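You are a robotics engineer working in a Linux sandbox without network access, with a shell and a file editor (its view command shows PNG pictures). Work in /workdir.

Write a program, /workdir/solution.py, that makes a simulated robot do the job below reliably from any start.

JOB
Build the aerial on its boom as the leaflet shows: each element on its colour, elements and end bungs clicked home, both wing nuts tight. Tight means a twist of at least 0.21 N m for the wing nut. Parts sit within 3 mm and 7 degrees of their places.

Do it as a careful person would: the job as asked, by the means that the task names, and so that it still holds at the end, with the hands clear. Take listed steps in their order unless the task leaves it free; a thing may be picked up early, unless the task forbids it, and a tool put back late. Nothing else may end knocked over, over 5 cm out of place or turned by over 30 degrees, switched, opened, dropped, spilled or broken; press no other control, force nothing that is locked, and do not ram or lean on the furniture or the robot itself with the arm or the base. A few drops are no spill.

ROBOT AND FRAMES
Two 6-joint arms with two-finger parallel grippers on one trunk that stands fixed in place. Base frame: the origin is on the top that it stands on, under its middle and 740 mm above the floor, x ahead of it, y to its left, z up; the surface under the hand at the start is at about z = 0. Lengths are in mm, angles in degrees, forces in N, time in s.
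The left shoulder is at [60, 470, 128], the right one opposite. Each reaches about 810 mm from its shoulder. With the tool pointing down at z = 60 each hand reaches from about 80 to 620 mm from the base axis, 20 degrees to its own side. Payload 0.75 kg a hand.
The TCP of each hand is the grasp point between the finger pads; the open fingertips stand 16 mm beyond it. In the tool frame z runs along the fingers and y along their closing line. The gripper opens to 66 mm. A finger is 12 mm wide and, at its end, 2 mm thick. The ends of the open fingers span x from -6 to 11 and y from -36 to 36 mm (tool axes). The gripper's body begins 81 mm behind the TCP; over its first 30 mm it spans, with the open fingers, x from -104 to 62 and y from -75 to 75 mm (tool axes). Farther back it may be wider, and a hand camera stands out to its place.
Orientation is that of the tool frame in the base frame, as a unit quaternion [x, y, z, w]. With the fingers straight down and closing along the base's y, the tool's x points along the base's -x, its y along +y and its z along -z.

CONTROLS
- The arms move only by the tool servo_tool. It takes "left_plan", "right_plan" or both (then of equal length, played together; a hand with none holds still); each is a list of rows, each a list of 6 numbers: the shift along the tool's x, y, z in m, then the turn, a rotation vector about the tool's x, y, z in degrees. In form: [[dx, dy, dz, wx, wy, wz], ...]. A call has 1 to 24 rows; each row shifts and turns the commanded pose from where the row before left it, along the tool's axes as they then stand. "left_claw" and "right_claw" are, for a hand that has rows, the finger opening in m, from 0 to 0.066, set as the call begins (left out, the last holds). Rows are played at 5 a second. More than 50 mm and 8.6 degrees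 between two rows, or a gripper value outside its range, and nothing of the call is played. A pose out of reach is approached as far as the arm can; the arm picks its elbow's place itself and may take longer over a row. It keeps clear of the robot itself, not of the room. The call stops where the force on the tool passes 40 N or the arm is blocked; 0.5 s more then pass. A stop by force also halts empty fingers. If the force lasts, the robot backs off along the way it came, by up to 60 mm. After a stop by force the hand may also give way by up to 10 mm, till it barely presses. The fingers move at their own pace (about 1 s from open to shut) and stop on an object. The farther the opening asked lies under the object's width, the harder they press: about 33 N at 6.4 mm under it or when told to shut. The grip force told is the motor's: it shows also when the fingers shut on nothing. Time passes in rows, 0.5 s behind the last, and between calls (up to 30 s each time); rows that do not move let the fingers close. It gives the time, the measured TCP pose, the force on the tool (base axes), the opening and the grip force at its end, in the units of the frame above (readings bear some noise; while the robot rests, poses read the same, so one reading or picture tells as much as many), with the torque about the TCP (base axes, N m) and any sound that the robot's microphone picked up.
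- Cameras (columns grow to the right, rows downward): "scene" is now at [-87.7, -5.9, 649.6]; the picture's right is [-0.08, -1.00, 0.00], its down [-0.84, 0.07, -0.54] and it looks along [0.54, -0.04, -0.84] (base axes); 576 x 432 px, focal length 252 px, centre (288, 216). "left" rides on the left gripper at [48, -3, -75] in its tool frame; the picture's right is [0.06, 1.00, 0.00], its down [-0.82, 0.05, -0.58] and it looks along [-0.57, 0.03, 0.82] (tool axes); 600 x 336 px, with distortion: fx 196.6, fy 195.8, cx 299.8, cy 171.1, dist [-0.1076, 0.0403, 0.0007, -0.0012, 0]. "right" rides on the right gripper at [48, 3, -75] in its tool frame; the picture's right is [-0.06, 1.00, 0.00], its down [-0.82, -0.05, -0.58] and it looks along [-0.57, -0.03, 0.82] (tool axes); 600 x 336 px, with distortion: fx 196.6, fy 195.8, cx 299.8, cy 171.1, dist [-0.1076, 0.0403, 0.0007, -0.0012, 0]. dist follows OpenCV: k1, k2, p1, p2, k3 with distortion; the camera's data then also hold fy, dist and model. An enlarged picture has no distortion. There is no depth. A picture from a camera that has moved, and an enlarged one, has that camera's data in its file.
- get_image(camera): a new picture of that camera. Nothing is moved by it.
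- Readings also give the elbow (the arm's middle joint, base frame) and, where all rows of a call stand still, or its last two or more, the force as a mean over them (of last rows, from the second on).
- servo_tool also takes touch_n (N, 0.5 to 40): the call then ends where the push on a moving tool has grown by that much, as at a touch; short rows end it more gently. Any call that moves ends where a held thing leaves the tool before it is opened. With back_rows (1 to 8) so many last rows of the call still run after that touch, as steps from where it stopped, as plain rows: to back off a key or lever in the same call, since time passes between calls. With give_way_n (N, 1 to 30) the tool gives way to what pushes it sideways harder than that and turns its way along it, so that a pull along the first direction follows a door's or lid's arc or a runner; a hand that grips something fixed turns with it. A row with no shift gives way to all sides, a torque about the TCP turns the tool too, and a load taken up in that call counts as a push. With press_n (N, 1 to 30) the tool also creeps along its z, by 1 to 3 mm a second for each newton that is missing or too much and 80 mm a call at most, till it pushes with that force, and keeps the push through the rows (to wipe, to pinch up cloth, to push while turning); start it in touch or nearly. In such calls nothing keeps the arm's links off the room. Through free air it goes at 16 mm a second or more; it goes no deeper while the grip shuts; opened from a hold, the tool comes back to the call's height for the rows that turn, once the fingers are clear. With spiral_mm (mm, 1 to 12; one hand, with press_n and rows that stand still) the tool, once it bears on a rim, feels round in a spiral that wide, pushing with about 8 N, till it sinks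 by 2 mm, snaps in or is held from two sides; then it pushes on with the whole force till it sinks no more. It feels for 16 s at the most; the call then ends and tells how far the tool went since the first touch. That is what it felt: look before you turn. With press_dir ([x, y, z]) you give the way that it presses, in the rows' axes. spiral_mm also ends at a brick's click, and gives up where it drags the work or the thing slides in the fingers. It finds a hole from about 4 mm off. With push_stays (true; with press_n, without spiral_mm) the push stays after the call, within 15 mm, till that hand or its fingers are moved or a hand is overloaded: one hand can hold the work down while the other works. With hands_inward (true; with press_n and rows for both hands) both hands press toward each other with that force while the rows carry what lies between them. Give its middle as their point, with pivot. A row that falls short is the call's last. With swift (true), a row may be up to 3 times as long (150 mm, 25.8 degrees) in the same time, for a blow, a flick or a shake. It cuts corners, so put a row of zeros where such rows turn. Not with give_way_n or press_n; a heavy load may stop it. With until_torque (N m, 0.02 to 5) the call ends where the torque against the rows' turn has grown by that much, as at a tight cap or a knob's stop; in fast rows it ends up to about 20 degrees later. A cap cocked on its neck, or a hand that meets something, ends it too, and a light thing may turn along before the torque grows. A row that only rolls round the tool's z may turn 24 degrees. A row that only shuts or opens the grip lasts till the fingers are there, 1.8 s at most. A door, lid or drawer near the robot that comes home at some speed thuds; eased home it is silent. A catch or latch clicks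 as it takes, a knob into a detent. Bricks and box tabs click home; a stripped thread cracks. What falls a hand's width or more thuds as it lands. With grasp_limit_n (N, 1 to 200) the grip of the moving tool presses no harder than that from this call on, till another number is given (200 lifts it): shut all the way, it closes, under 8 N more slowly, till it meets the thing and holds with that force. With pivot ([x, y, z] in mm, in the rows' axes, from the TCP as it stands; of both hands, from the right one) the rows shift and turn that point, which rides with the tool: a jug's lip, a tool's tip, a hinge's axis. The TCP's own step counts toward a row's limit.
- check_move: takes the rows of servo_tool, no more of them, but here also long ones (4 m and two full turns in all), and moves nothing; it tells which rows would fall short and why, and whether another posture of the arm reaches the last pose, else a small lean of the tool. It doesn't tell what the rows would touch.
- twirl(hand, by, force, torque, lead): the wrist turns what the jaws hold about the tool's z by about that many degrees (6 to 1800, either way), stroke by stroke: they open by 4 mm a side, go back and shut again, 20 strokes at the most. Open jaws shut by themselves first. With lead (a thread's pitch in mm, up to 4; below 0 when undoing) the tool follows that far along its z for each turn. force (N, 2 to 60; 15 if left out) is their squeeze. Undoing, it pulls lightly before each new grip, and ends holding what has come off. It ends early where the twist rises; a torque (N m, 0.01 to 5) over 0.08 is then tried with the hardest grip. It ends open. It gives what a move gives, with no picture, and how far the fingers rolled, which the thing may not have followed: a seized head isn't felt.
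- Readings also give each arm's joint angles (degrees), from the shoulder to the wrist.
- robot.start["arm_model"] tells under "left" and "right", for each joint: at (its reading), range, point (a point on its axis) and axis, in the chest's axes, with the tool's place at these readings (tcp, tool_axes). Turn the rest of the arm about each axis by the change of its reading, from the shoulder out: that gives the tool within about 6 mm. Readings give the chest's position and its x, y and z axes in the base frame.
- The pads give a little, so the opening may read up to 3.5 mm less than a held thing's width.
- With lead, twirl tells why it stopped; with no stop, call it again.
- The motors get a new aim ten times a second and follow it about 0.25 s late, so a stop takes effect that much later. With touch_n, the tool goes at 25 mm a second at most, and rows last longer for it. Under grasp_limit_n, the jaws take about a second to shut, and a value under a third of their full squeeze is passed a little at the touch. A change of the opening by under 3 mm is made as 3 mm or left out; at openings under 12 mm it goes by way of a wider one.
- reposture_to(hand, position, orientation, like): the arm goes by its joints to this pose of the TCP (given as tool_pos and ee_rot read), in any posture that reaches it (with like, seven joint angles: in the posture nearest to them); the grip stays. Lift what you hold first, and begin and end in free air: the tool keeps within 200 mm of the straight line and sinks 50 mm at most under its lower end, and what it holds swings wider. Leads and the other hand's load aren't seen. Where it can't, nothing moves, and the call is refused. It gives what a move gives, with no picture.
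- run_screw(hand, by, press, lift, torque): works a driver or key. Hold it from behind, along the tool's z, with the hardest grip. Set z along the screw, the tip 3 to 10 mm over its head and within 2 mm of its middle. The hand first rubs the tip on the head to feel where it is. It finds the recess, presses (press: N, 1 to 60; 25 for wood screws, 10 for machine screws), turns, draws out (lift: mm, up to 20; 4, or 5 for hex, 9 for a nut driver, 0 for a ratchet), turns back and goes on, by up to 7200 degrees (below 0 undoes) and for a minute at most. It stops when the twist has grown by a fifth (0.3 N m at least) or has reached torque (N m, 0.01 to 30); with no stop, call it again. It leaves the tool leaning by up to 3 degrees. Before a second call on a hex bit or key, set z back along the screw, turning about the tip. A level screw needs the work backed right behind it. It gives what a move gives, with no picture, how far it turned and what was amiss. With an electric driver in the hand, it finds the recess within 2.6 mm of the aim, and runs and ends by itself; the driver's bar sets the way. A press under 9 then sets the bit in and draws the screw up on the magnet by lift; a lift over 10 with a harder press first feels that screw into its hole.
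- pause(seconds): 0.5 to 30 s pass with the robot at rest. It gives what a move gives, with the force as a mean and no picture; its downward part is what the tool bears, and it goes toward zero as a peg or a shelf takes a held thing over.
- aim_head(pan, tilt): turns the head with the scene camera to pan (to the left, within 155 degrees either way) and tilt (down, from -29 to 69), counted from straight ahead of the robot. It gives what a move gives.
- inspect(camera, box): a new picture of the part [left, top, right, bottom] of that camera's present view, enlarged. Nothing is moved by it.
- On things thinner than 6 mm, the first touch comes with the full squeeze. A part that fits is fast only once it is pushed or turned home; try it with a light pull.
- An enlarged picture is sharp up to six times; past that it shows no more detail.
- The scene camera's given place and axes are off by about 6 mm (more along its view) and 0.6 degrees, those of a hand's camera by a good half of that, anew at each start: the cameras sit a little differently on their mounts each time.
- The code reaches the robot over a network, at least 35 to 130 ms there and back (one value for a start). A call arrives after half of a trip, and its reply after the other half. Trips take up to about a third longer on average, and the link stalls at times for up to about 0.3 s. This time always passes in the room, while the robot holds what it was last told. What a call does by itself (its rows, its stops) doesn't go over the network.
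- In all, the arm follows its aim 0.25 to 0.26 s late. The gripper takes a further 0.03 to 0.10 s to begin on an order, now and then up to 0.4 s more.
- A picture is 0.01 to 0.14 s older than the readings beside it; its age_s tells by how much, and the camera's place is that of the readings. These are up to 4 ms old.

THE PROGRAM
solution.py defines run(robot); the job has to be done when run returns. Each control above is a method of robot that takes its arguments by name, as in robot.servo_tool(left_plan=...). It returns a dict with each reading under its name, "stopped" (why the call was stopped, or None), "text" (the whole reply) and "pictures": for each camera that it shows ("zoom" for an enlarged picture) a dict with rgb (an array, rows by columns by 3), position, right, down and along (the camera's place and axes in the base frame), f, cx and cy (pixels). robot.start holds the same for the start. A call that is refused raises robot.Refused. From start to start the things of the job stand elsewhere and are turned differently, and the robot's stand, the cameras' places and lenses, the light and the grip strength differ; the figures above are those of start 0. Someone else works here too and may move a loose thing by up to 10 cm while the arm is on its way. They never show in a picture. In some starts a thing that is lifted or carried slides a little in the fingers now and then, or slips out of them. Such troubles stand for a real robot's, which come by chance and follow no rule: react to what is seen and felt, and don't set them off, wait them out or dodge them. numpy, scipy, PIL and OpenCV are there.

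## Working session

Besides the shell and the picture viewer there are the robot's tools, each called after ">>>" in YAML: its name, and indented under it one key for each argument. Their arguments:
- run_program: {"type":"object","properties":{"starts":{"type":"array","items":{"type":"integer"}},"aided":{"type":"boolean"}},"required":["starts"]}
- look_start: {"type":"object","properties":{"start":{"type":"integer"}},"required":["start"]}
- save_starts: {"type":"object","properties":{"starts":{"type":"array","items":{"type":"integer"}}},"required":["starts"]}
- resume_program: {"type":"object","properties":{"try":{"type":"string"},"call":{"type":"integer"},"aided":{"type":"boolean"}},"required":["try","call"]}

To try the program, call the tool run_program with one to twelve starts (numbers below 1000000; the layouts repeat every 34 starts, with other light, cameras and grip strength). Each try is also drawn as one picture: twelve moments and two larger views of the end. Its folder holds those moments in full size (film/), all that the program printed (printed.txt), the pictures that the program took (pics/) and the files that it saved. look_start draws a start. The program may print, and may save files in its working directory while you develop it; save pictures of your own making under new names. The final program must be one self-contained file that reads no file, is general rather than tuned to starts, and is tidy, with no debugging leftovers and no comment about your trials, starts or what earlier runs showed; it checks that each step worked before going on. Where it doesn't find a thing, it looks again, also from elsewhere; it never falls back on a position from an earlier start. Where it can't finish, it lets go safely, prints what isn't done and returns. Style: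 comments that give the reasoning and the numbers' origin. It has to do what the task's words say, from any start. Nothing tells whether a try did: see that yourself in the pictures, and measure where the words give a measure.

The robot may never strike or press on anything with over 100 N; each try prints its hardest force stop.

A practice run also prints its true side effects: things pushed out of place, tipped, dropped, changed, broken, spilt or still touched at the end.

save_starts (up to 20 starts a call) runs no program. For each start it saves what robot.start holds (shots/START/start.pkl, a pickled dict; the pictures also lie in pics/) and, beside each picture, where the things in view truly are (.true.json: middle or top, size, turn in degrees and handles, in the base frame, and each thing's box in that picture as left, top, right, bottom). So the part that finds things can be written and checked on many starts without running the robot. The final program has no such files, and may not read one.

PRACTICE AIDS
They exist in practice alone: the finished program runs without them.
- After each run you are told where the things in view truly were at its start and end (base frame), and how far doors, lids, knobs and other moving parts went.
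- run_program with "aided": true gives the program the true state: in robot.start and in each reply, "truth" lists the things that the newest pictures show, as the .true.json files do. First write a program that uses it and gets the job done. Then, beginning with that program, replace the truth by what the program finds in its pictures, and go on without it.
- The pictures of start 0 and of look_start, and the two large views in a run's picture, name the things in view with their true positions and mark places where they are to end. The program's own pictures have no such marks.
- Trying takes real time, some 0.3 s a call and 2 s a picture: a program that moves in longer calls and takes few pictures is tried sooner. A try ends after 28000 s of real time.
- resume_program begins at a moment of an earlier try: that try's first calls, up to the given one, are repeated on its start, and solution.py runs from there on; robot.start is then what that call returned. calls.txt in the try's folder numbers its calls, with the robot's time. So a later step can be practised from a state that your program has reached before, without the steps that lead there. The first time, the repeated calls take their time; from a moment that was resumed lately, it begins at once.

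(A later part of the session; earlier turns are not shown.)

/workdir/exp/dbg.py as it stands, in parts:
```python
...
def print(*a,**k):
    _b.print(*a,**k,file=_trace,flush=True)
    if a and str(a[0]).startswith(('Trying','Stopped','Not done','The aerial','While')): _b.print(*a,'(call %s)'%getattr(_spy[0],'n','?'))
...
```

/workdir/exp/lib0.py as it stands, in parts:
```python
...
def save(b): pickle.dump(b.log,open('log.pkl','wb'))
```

View /tmp/ends.png

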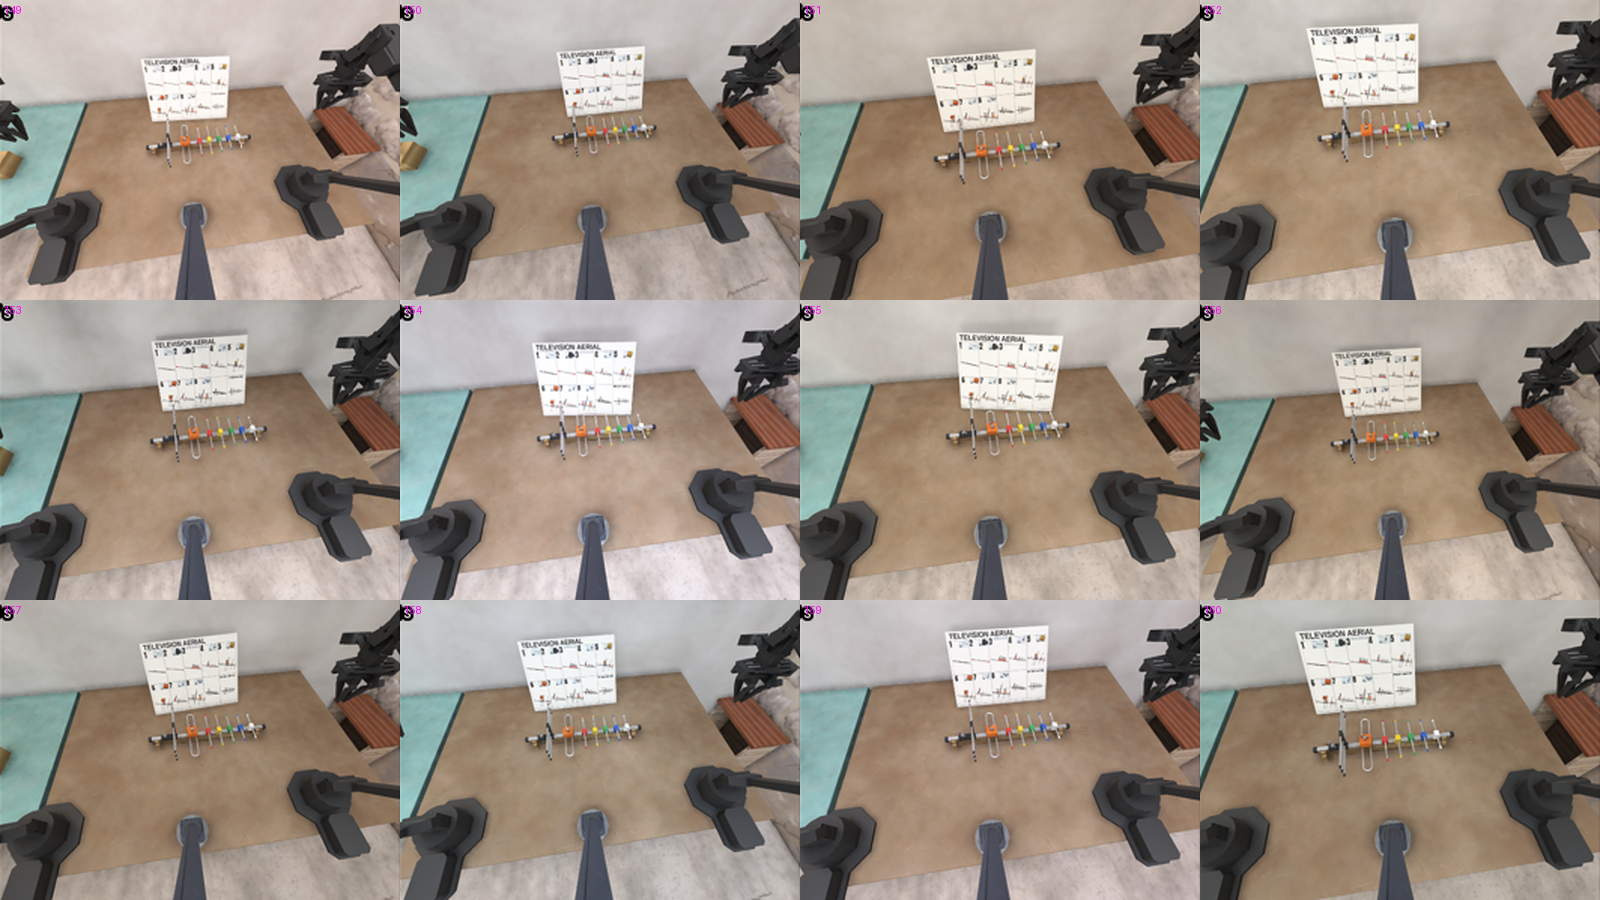

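>>> run_program:
  starts: [170,171,172,173,174,175,176,177,178,179,180,181]

```text
start 170: the program ran to its end; ended at 2948 s after 1696 calls; force stops 0; side effects: none; picture: runs/075_start170/film.png
truly, at the start (base frame, mm): 
truly, at the end (base frame, mm): loop dipole middle [379.0, -45.0, 45.0], turned -90.0 degrees; orange rain cover middle [379.0, -45.0, 60.0], turned 179.0 degrees; three-rod reflector middle [378.0, 55.0, 78.0], turned -90.0 degrees; red element middle [378.0, -112.0, 48.0], turned 90.0 degrees; yellow element middle [378.0, -159.0, 48.0], turned 90.0 degrees; green element middle [378.0, -206.0, 48.0], turned 90.0 degrees; blue element middle [378.0, -253.0, 48.0], turned 90.0 degrees; white element middle [377.0, -300.0, 48.0], turned 90.0 degrees; wing nut middle [378.0, -44.0, 79.0], turned 119.0 degrees; wing nut middle [379.0, 71.0, 57.0], turned -143.0 degrees; black end bung middle [379.0, 130.0, 37.0], turned 0.0 degrees; black end bung middle [377.0, -354.0, 37.0], turned -166.0 degrees; tool block middle [368.0, 770.0, 35.0], turned 0.0 degrees
Trying again: the white element can't be put down as it is held
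Trying again: the cover does not go home
The aerial is built.

start 171: the program ran to its end; ended at 2898 s after 1593 calls; force stops 0; side effects: none; picture: runs/075_start171/film.png
truly, at the start (base frame, mm): loop dipole middle [275.0, 403.0, 9.0], turned 96.0 degrees; brass matching block middle [514.0, 45.0, 9.0], turned 49.0 degrees; orange rain cover middle [295.0, 19.0, 11.0], turned 17.0 degrees; three-rod reflector middle [376.0, 294.0, 42.0], turned 90.0 degrees; red element middle [320.0, -521.0, 9.0], turned -48.0 degrees; yellow element middle [462.0, -284.0, 9.0], turned 83.0 degrees; green element middle [431.0, -28.0, 9.0], turned 3.0 degrees; blue element middle [109.0, -229.0, 9.0], turned 14.0 degrees; white element middle [161.0, -27.0, 9.0], turned -113.0 degrees; wing nut middle [366.0, -382.0, 7.0], turned 75.0 degrees; black end bung middle [315.0, 187.0, 12.0], turned -113.0 degrees; black end bung middle [237.0, 69.0, 12.0], turned -109.0 degrees; aerial boom middle [378.0, -10.0, 56.0], turned -90.0 degrees; leaflet middle [676.0, -3.0, 133.0], turned -92.0 degrees
truly, at the end (base frame, mm): loop dipole middle [378.0, 55.0, 45.0], turned 90.0 degrees; brass matching block middle [378.0, 55.0, 57.0], turned -180.0 degrees; orange rain cover middle [378.0, 55.0, 60.0], turned -90.0 degrees; three-rod reflector middle [378.0, 154.0, 78.0], turned -90.0 degrees; red element middle [378.0, -12.0, 48.0], turned -90.0 degrees; yellow element middle [378.0, -59.0, 48.0], turned 90.0 degrees; green element middle [378.0, -106.0, 48.0], turned 90.0 degrees; blue element middle [378.0, -153.0, 48.0], turned 90.0 degrees; white element middle [377.0, -200.0, 48.0], turned -90.0 degrees; wing nut middle [378.0, 171.0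, 57.0], turned -133.0 degrees; wing nut middle [378.0, 56.0, 80.0], turned -68.0 degrees; black end bung middle [377.0, -254.0, 37.0], turned -61.0 degrees; black end bung middle [379.0, 230.0, 37.0], turned -100.0 degrees
Trying again: the yellow element sits too deep in the fingers
Trying again: the green element is not where it was
The aerial is built.

start 172: the program ran to its end; ended at 2676 s after 1486 calls; force stops 0; side effects: none; picture: runs/075_start172/film.png
truly, at the start (base frame, mm): 
truly, at the end (base frame, mm): loop dipole middle [327.0, 4.0, 45.0], turned -90.0 degrees; brass matching block middle [328.0, 3.0, 57.0], turned 0.0 degrees; orange rain cover middle [328.0, 4.0, 60.0], turned -91.0 degrees; three-rod reflector middle [328.0, 102.0, 78.0], turned -90.0 degrees; red element middle [327.0, -64.0, 48.0], turned -90.0 degrees; yellow element middle [327.0, -111.0, 48.0], turned -90.0 degrees; green element middle [327.0, -158.0, 48.0], turned -90.0 degrees; blue element middle [327.0, -205.0, 48.0], turned -90.0 degrees; white element middle [327.0, -252.0, 48.0], turned 90.0 degrees; wing nut middle [328.0, 119.0, 57.0], turned -134.0 degrees; wing nut middle [327.0, 4.0, 80.0], turned 125.0 degrees; black end bung middle [328.0, 179.0, 37.0], turned 0.0 degrees; black end bung middle [327.0, -306.0, 37.0], turned 180.0 degrees; tool block middle [318.0, 820.0, 35.0], turned 0.0 degrees
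Trying again: the block is not where it was
The aerial is built.

start 173: the program ran to its end; ended at 2915 s after 1605 calls; force stops 0; side effects: none; picture: runs/075_start173/film.png
truly, at the start (base frame, mm): 
truly, at the end (base frame, mm): loop dipole middle [378.0, 9.0, 45.0], turned -90.0 degrees; brass matching block middle [378.0, 9.0, 57.0], turned 180.0 degrees; orange rain cover middle [378.0, 8.0, 60.0], turned 90.0 degrees; three-rod reflector middle [378.0, 108.0, 78.0], turned -90.0 degrees; red element middle [378.0, -59.0, 48.0], turned -90.0 degrees; yellow element middle [378.0, -106.0, 48.0], turned -90.0 degrees; green element middle [377.0, -153.0, 48.0], turned -90.0 degrees; blue element middle [377.0, -200.0, 48.0], turned 90.0 degrees; white element middle [377.0, -247.0, 48.0], turned 90.0 degrees; wing nut middle [378.0, 9.0, 79.0], turned -38.0 degrees; wing nut middle [378.0, 124.0, 57.0], turned 43.0 degrees; black end bung middle [378.0, 183.0, 37.0], turned 180.0 degrees; black end bung middle [377.0, -301.0, 37.0], turned 0.0 degrees; tool block middle [368.0, 820.0, 35.0], turned 0.0 degrees
Trying again: something is in the way of the left hand
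The aerial is built.

start 174: the program ran to its end; ended at 2903 s after 1644 calls; force stops 0; side effects: none; picture: runs/075_start174/film.png
truly, at the start (base frame, mm): 
truly, at the end (base frame, mm): loop dipole middle [377.0, 62.0, 45.0], turned 89.0 degrees; orange rain cover middle [378.0, 61.0, 60.0], turned -90.0 degrees; three-rod reflector middle [378.0, 160.0, 78.0], turned -90.0 degrees; red element middle [377.0, -6.0, 48.0], turned 90.0 degrees; yellow element middle [377.0, -53.0, 48.0], turned -91.0 degrees; green element middle [377.0, -100.0, 48.0], turned -90.0 degrees; blue element middle [377.0, -147.0, 48.0], turned -90.0 degrees; white element middle [377.0, -194.0, 48.0], turned 90.0 degrees; wing nut middle [377.0, 177.0, 57.0], turned 42.0 degrees; wing nut middle [377.0, 62.0, 80.0], turned 115.0 degrees; black end bung middle [377.0, 236.0, 37.0], turned 180.0 degrees; black end bung middle [377.0, -249.0, 37.0], turned 0.0 degrees
Trying again: the red element does not go home
Trying again: the yellow element sits too deep in the fingers
The aerial is built.

start 175: the program ran to its end; ended at 2882 s after 1591 calls; force stops 0; side effects: none; picture: runs/075_start175/film.png
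truly, at the start (base frame, mm): 
truly, at the end (base frame, mm): loop dipole middle [378.0, 60.0, 45.0], turned 90.0 degrees; brass matching block middle [378.0, 59.0, 57.0], turned 180.0 degrees; orange rain cover middle [378.0, 59.0, 60.0], turned 90.0 degrees; three-rod reflector middle [378.0, 159.0, 78.0], turned -90.0 degrees; red element middle [378.0, -8.0, 48.0], turned -90.0 degrees; yellow element middle [378.0, -55.0, 48.0], turned 90.0 degrees; green element middle [378.0, -102.0, 48.0], turned -91.0 degrees; blue element middle [378.0, -149.0, 48.0], turned -90.0 degrees; white element middle [377.0, -196.0, 48.0], turned 90.0 degrees; wing nut middle [379.0, 175.0, 57.0], turned 37.0 degrees; wing nut middle [378.0, 60.0, 80.0], turned 33.0 degrees; black end bung middle [379.0, 235.0, 37.0], turned 0.0 degrees; black end bung middle [377.0, -250.0, 37.0], turned 180.0 degrees
The aerial is built.

start 176: the program ran to its end; ended at 2878 s after 1616 calls; force stops 0; side effects: none; picture: runs/075_start176/film.png
truly, at the start (base frame, mm): loop dipole middle [236.0, 354.0, 9.0], turned -63.0 degrees; brass matching block middle [526.0, -126.0, 9.0], turned 141.0 degrees; orange rain cover middle [289.0, -228.0, 11.0], turned 48.0 degrees; three-rod reflector middle [396.0, 195.0, 42.0], turned -90.0 degrees; red element middle [265.0, -451.0, 9.0], turned -100.0 degrees; yellow element middle [548.0, -354.0, 9.0], turned -91.0 degrees; green element middle [479.0, -274.0, 9.0], turned -118.0 degrees; blue element middle [502.0, -614.0, 9.0], turned 169.0 degrees; white element middle [162.0, -266.0, 9.0], turned 16.0 degrees; wing nut middle [267.0, -333.0, 7.0], turned 107.0 degrees; wing nut middle [472.0,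 -192.0, 7.0], turned -116.0 degrees; black end bung middle [162.0, -80.0, 12.0], turned -129.0 degrees; black end bung middle [311.0, -79.0, 12.0], turned -120.0 degrees; aerial boom middle [378.0, -110.0, 56.0], turned -90.0 degrees; leaflet middle [669.0, -62.0, 133.0], turned -89.0 degrees
truly, at the end (base frame, mm): loop dipole middle [378.0, -45.0, 45.0], turned 90.0 degrees; orange rain cover middle [378.0, -45.0, 60.0], turned -91.0 degrees; three-rod reflector middle [378.0, 53.0, 78.0], turned -90.0 degrees; red element middle [378.0, -113.0, 48.0], turned -90.0 degrees; yellow element middle [378.0, -160.0, 48.0], turned -90.0 degrees; green element middle [378.0, -207.0, 48.0], turned 90.0 degrees; blue element middle [378.0, -254.0, 48.0], turned 90.0 degrees; white element middle [378.0, -301.0, 48.0], turned 90.0 degrees; wing nut middle [378.0, 70.0, 57.0], turned 45.0 degrees; wing nut middle [378.0, -45.0, 80.0], turned 129.0 degrees; black end bung middle [379.0, 129.0, 37.0], turned -18.0 degrees; black end bung middle [378.0, -356.0, 37.0], turned -169.0 degrees; tool block middle [368.0, 770.0, 35.0], turned 0.0 degrees
Trying again: the red element is not where it was
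Trying again: the red element can't be put down as it is held
The aerial is built.

start 177: the program ran to its end; ended at 2784 s after 1567 calls; force stops 0; side effects: none; picture: runs/075_start177/film.png
truly, at the start (base frame, mm): 
truly, at the end (base frame, mm): loop dipole middle [329.0, 111.0, 45.0], turned 90.0 degrees; brass matching block middle [329.0, 110.0, 57.0], turned -91.0 degrees; orange rain cover middle [329.0, 111.0, 60.0], turned 0.0 degrees; three-rod reflector middle [329.0, 209.0, 78.0], turned -90.0 degrees; red element middle [328.0, 43.0, 48.0], turned 90.0 degrees; yellow element middle [328.0, -4.0, 48.0], turned -90.0 degrees; green element middle [328.0, -51.0, 48.0], turned 90.0 degrees; blue element middle [328.0, -98.0, 48.0], turned -90.0 degrees; white element middle [328.0, -145.0, 48.0], turned -90.0 degrees; wing nut middle [329.0, 226.0, 57.0], turned 47.0 degrees; black end bung middle [327.0, -200.0, 37.0], turned -168.0 degrees; black end bung middle [329.0, 285.0, 37.0], turned 0.0 degrees
Trying again: the green element sits too deep in the fingers
The aerial is built.

start 178: the program ran to its end; ended at 2630 s after 1526 calls; force stops 0; side effects: none; picture: runs/075_start178/film.png
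truly, at the start (base frame, mm): 
truly, at the end (base frame, mm): loop dipole middle [279.0, 54.0, 45.0], turned -90.0 degrees; orange rain cover middle [278.0, 54.0, 60.0], turned -1.0 degrees; three-rod reflector middle [278.0, 153.0, 78.0], turned -90.0 degrees; red element middle [278.0, -14.0, 48.0], turned -90.0 degrees; yellow element middle [278.0, -61.0, 48.0], turned -91.0 degrees; green element middle [278.0, -108.0, 48.0], turned -90.0 degrees; blue element middle [278.0, -155.0, 48.0], turned -90.0 degrees; white element middle [278.0, -202.0, 48.0], turned -90.0 degrees; wing nut middle [278.0, 54.0, 80.0], turned -167.0 degrees; wing nut middle [278.0, 169.0, 57.0], turned 43.0 degrees; black end bung middle [278.0, 229.0, 37.0], turned 180.0 degrees; black end bung middle [278.0, -256.0, 37.0], turned 180.0 degrees; electric cross screwdriver middle [268.0, 869.0, 159.0], turned 0.0 degrees
Trying again: the block is not where it was
The aerial is built.

start 179: the program ran to its end; ended at 2676 s after 1547 calls; force stops 0; side effects: none; picture: runs/075_start179/film.png
truly, at the start (base frame, mm): 
truly, at the end (base frame, mm): loop dipole middle [379.0, 56.0, 45.0], turned 90.0 degrees; orange rain cover middle [378.0, 56.0, 60.0], turned 90.0 degrees; three-rod reflector middle [378.0, 157.0, 78.0], turned -90.0 degrees; red element middle [378.0, -11.0, 48.0], turned -90.0 degrees; yellow element middle [378.0, -58.0, 48.0], turned 90.0 degrees; green element middle [378.0, -105.0, 48.0], turned 90.0 degrees; blue element middle [378.0, -152.0, 48.0], turned -90.0 degrees; white element middle [378.0, -199.0, 48.0], turned -90.0 degrees; wing nut middle [378.0, 57.0, 80.0], turned -12.0 degrees; wing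 nut middle [378.0, 172.0, 57.0], turned -138.0 degrees; black end bung middle [379.0, 232.0, 37.0], turned 95.0 degrees; black end bung middle [378.0, -253.0, 37.0], turned 0.0 degrees
Trying again: the second nut can't be mounted as it is held
Trying again: the second nut can't be mounted as it is held
Trying again: the second nut can't be mounted as it is held
The aerial is built.

start 180: the program ran to its end; ended at 2793 s after 1635 calls; force stops 0; side effects: none; picture: runs/075_start180/film.png
truly, at the start (base frame, mm): 
truly, at the end (base frame, mm): loop dipole middle [378.0, 8.0, 45.0], turned -90.0 degrees; orange rain cover middle [377.0, 7.0, 60.0], turned 179.0 degrees; three-rod reflector middle [378.0, 106.0, 78.0], turned -90.0 degrees; red element middle [378.0, -60.0, 48.0], turned 90.0 degrees; yellow element middle [378.0, -107.0, 48.0], turned -90.0 degrees; green element middle [378.0, -154.0, 48.0], turned 90.0 degrees; blue element middle [378.0, -201.0, 48.0], turned -90.0 degrees; white element middle [378.0, -248.0, 48.0], turned -90.0 degrees; wing nut middle [378.0, 8.0, 80.0], turned 32.0 degrees; wing nut middle [378.0, 123.0, 57.0], turned 41.0 degrees; black end bung middle [378.0, 182.0, 37.0], turned 180.0 degrees; black end bung middle [377.0, -302.0, 37.0], turned 0.0 degrees
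Trying again: the yellow element is not where it was
Trying again: something is in the way of the right hand
The aerial is built.

start 181: the program ran to its end; ended at 2854 s after 1605 calls; force stops 0; side effects: none; picture: runs/075_start181/film.png
truly, at the start (base frame, mm): 
truly, at the end (base frame, mm): loop dipole middle [378.0, -45.0, 45.0], turned -90.0 degrees; brass matching block middle [378.0, -45.0, 57.0], turned 180.0 degrees; orange rain cover middle [379.0, -45.0, 60.0], turned -91.0 degrees; three-rod reflector middle [378.0, 53.0, 78.0], turned -90.0 degrees; red element middle [378.0, -113.0, 48.0], turned -90.0 degrees; yellow element middle [378.0, -160.0, 48.0], turned 90.0 degrees; green element middle [378.0, -207.0, 48.0], turned -90.0 degrees; blue element middle [378.0, -254.0, 48.0], turned -90.0 degrees; white element middle [378.0, -301.0, 48.0], turned -90.0 degrees; wing nut middle [378.0, -45.0, 80.0], turned -152.0 degrees; wing nut middle [378.0, 70.0, 57.0], turned -144.0 degrees; black end bung middle [378.0, -356.0, 37.0], turned 0.0 degrees; black end bung middle [379.0, 129.0, 37.0], turned 0.0 degrees; tool block middle [368.0, 770.0, 35.0], turned 0.0 degrees
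The aerial is built.
```

```bash
cd /workdir; ls runs/075_start177/film; ls runs/075_start177/pics | wc -l; ls runs/075_start177/pics | grep png | sort -n | tail -45 | tr '\n' ' '; python3 - <<'E'
from PIL import Image, ImageDraw
import glob
S=Image.new('RGB',(4*400,3*300))
for k,s in enumerate(range(170,182)):
    im=Image.open(sorted(glob.glob(f'runs/075_start{s}/film/11_*.png'))[-1]).convert('RGB').resize((400,300),Image.LANCZOS)
    ImageDraw.Draw(im).text((4,4),str(s),fill=(255,0,255)); S.paste(im,(k%4*400,k//4*300))
S.save('/tmp/ends2.png')
E
```

```text
00_0s.png
01_48s.png
02_135s.png
03_231s.png
04_457s.png
05_709s.png
06_974s.png
07_1201s.png
08_1654s.png
09_2036s.png
10_2640s.png
11_2784s.png
932
1356_zoom.png 1359_zoom.png 1360_zoom.png 1361_zoom.png 1362_zoom.png 1363_zoom.png 1364_zoom.png 1365_zoom.png 1366_zoom.png 1369_zoom.png 1372_zoom.png 1379_zoom.png 1382_zoom.png 1386_zoom.png 1389_zoom.png 1390_zoom.png 1391_zoom.png 1392_zoom.png 1393_zoom.png 1394_zoom.png 1395_zoom.png 1396_zoom.png 1400_zoom.png 1403_zoom.png 1408_zoom.png 1413_zoom.png 1414_zoom.png 1415_zoom.png 1416_zoom.png 1423_zoom.png 1429_zoom.png 1434_zoom.png 1447_zoom.png 1460_zoom.png 1471_zoom.png 1483_zoom.png 1496_zoom.png 1510_zoom.png 1522_zoom.png 1534_zoom.png 1545_zoom.png 1557_zoom.png 1569_zoom.png 1579_zoom.png 1634_zoom.png 
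```

View /workdir/runs/075_start177/film.png

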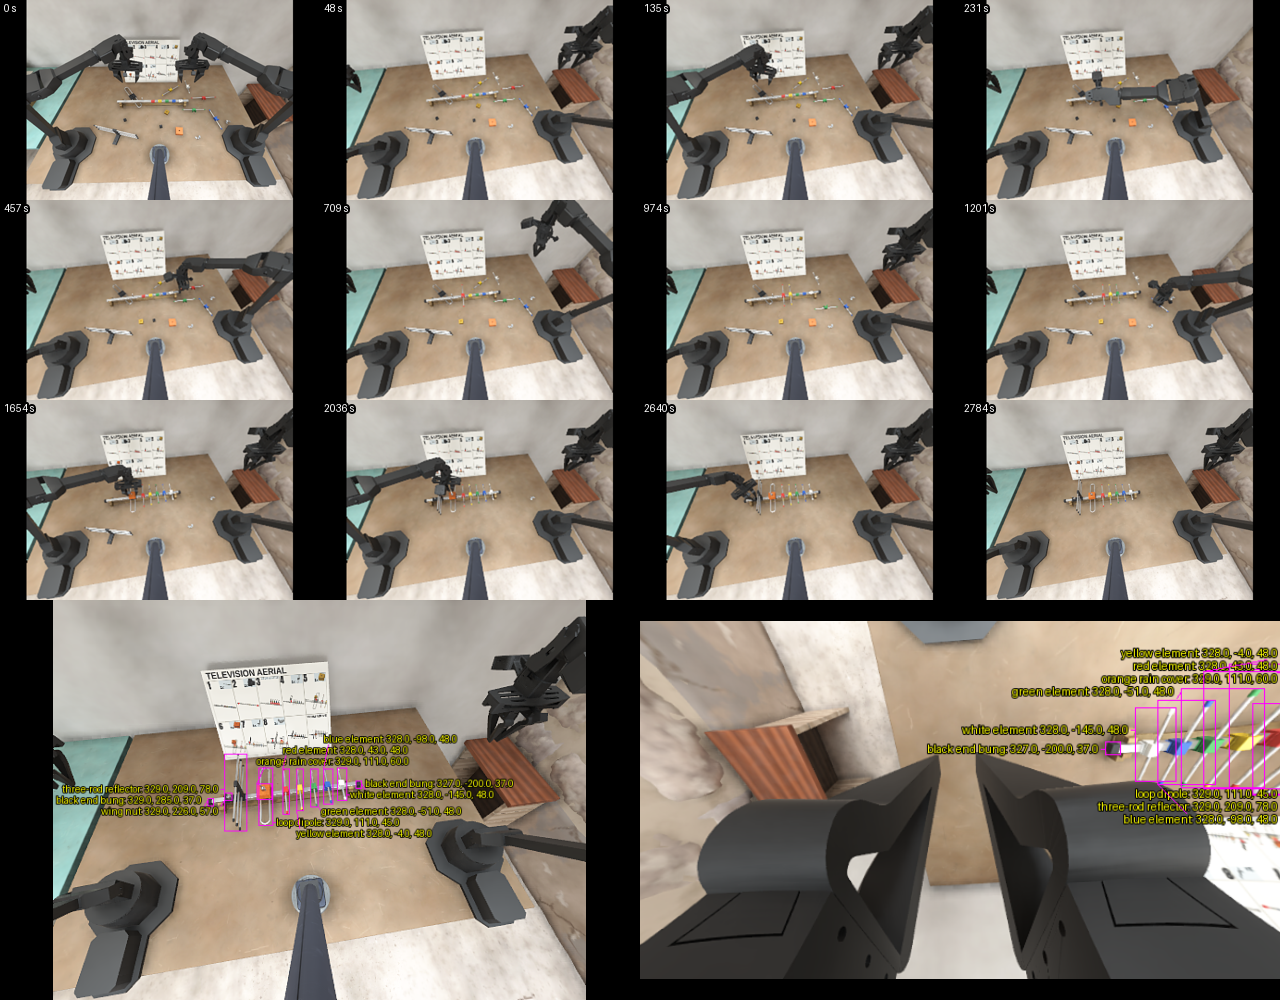

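View /tmp/ends2.png

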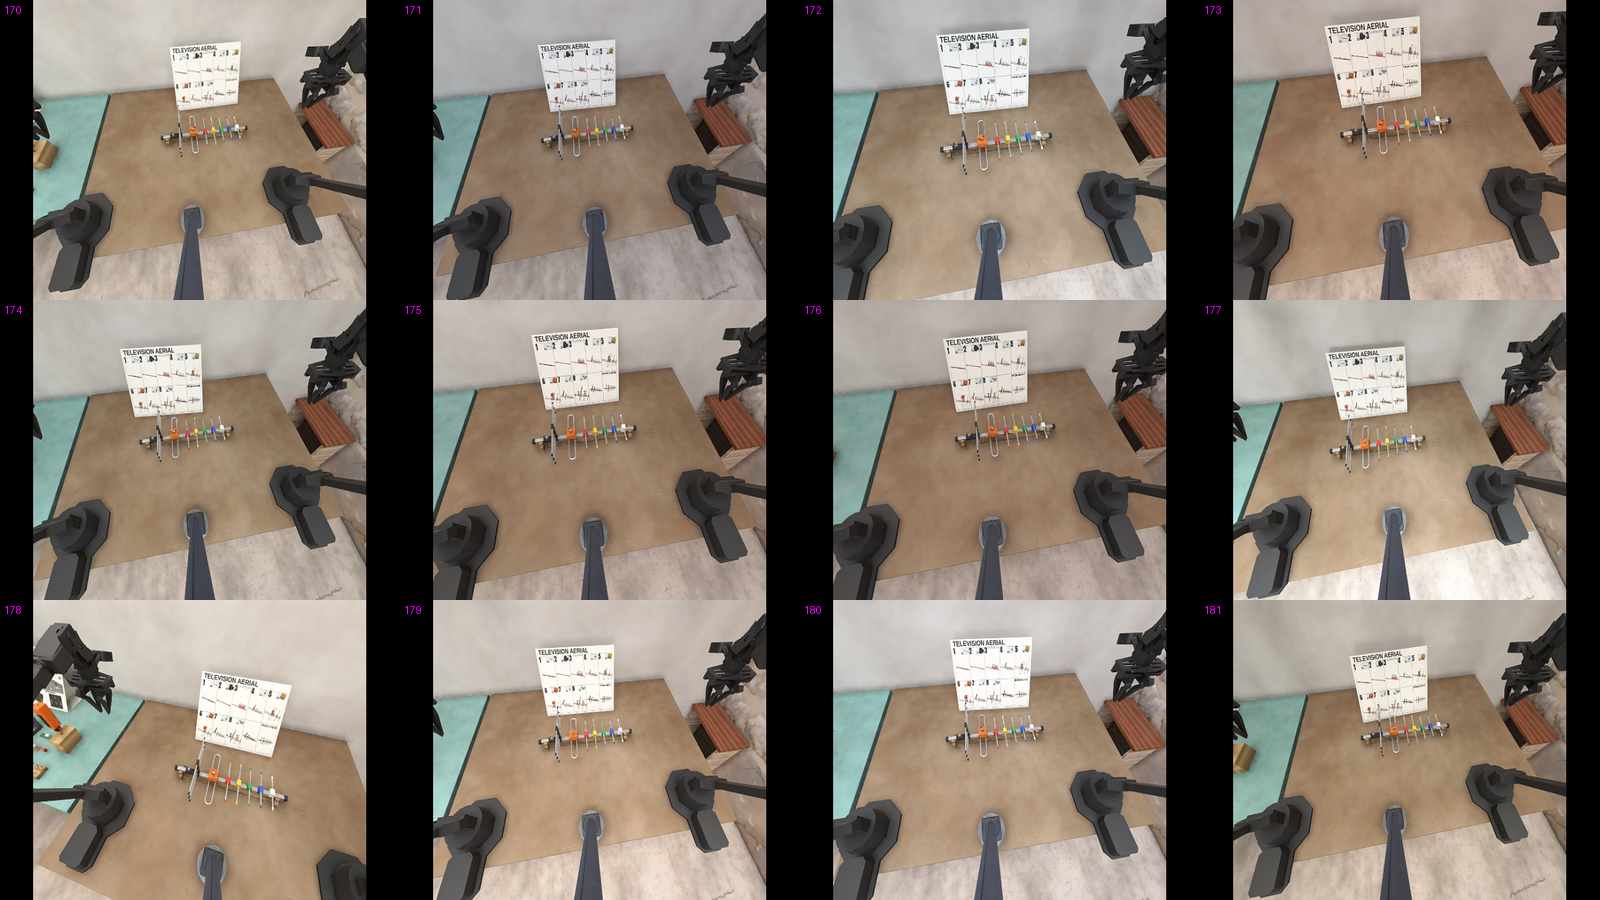

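```bash
cd /workdir && python3 - <<'E'
from PIL import Image
d='runs/075_start177/'
e=Image.open(d+'film/11_2784s.png').convert('RGB'); print(e.size)
sx=e.size[0]/400; cx,cy=165*sx,143*sx
a=e.crop((int(cx-45),int(cy-34),int(cx+45),int(cy+34))).resize((600,450),Image.LANCZOS)
b=Image.open(d+'pics/1390_zoom.png').convert('RGB').resize((600,450))
import glob,os
fs=sorted(glob.glob(d+'pics/*_zoom.png'),key=lambda f:int(os.path.basename(f).split('_')[0]))
print([os.path.basename(f)[:4] for f in fs[-70:-45]])
S=Image.new('RGB',(1200,450)); S.paste(a,(0,0)); S.paste(b,(600,0)); S.save('/tmp/n177.png')
E
md5sum solution.py runs/075_start177/solution.py; cat runs/07[45]_start*/printed.txt | grep -c "Trying again"; cat runs/07[45]_start*/printed.txt | sed -E 's/the (red|yellow|green|blue|white) element|the (first|second) (nut|bung)|the (block|cover|reflector)/PART/; s/row [0-9]+ \((left|right)/row (/' | sort | uniq -c | sort -rn
```

```text
(640, 400)
['1128', '1141', '1157', '1170', '1181', '1191', '1203', '1216', '1227', '1240', '1252', '1266', '1328', '1331', '1332', '1333', '1334', '1335', '1336', '1337', '1338', '1341', '1343', '1348', '1351']
554b219898170d6b889da3611163efb9  solution.py
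554b219898170d6b889da3611163efb9  runs/075_start177/solution.py
30
     24 The aerial is built.
      8 Trying again: PART is not where it was
      7 Trying again: PART sits too deep in the fingers
      4 Trying again: PART can't be put down as it is held
      4 Trying again: PART can't be mounted as it is held
      3 Trying again: stopped in row ( hand): the held thing left the tool; the commanded pose is now the measured one
      2 Trying again: PART does not go home
      1 Trying again: something is in the way of the right hand
      1 Trying again: something is in the way of the left hand
```

View /tmp/n177.png

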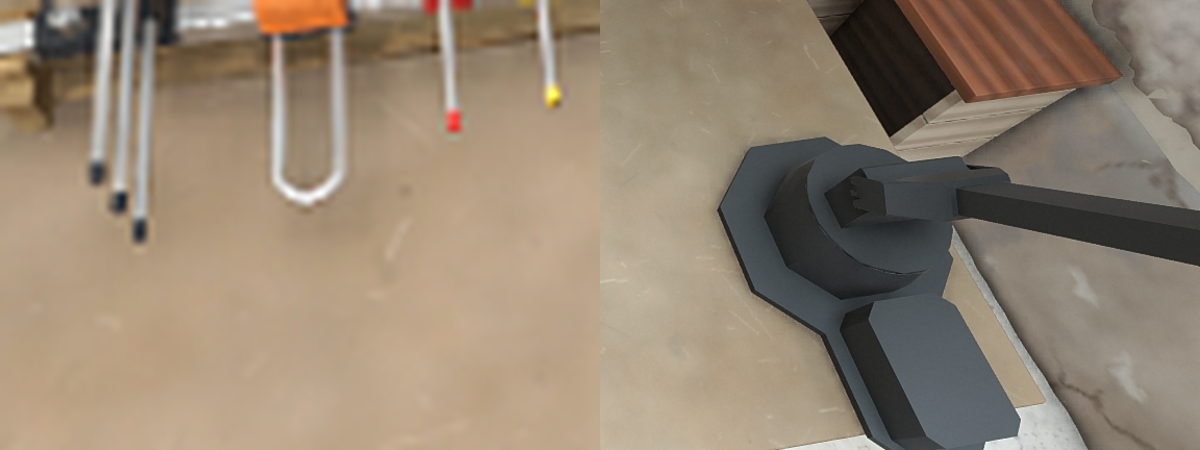

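```bash
cd /workdir && python3 - <<'E'
from PIL import Image
d='runs/075_start177/'
e=Image.open(d+'film/11_2784s.png').convert('RGB')
ims=[e.crop((224,158,304,218)).resize((600,450),Image.LANCZOS)]+[Image.open(d+f'pics/{n}_zoom.png').convert('RGB') for n in (1328,1389,1634)]
S=Image.new('RGB',(1200,900))
for k,im in enumerate(ims): S.paste(im,(k%2*600,k//2*450))
S.save('/tmp/n177.png')
E
```

```text
(no output)
```

View /tmp/n177.png

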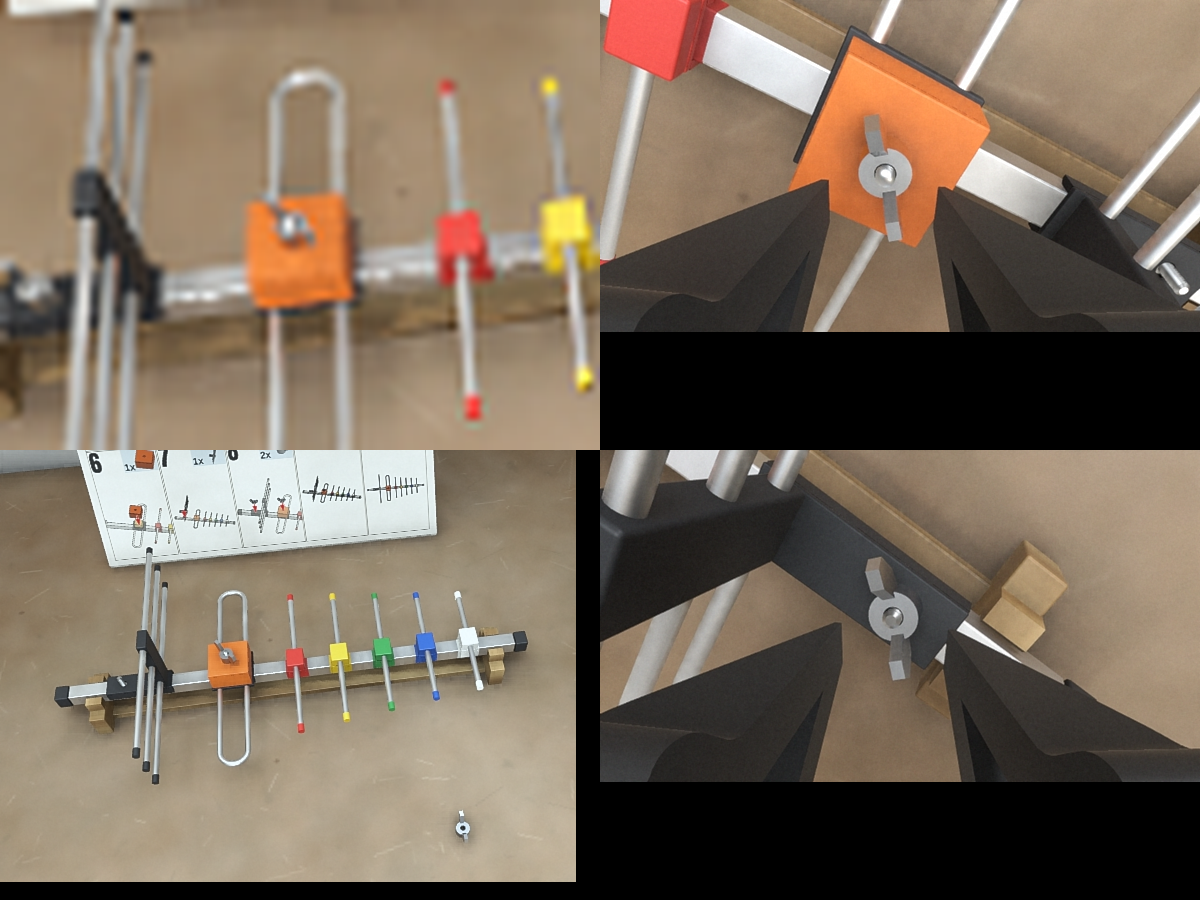

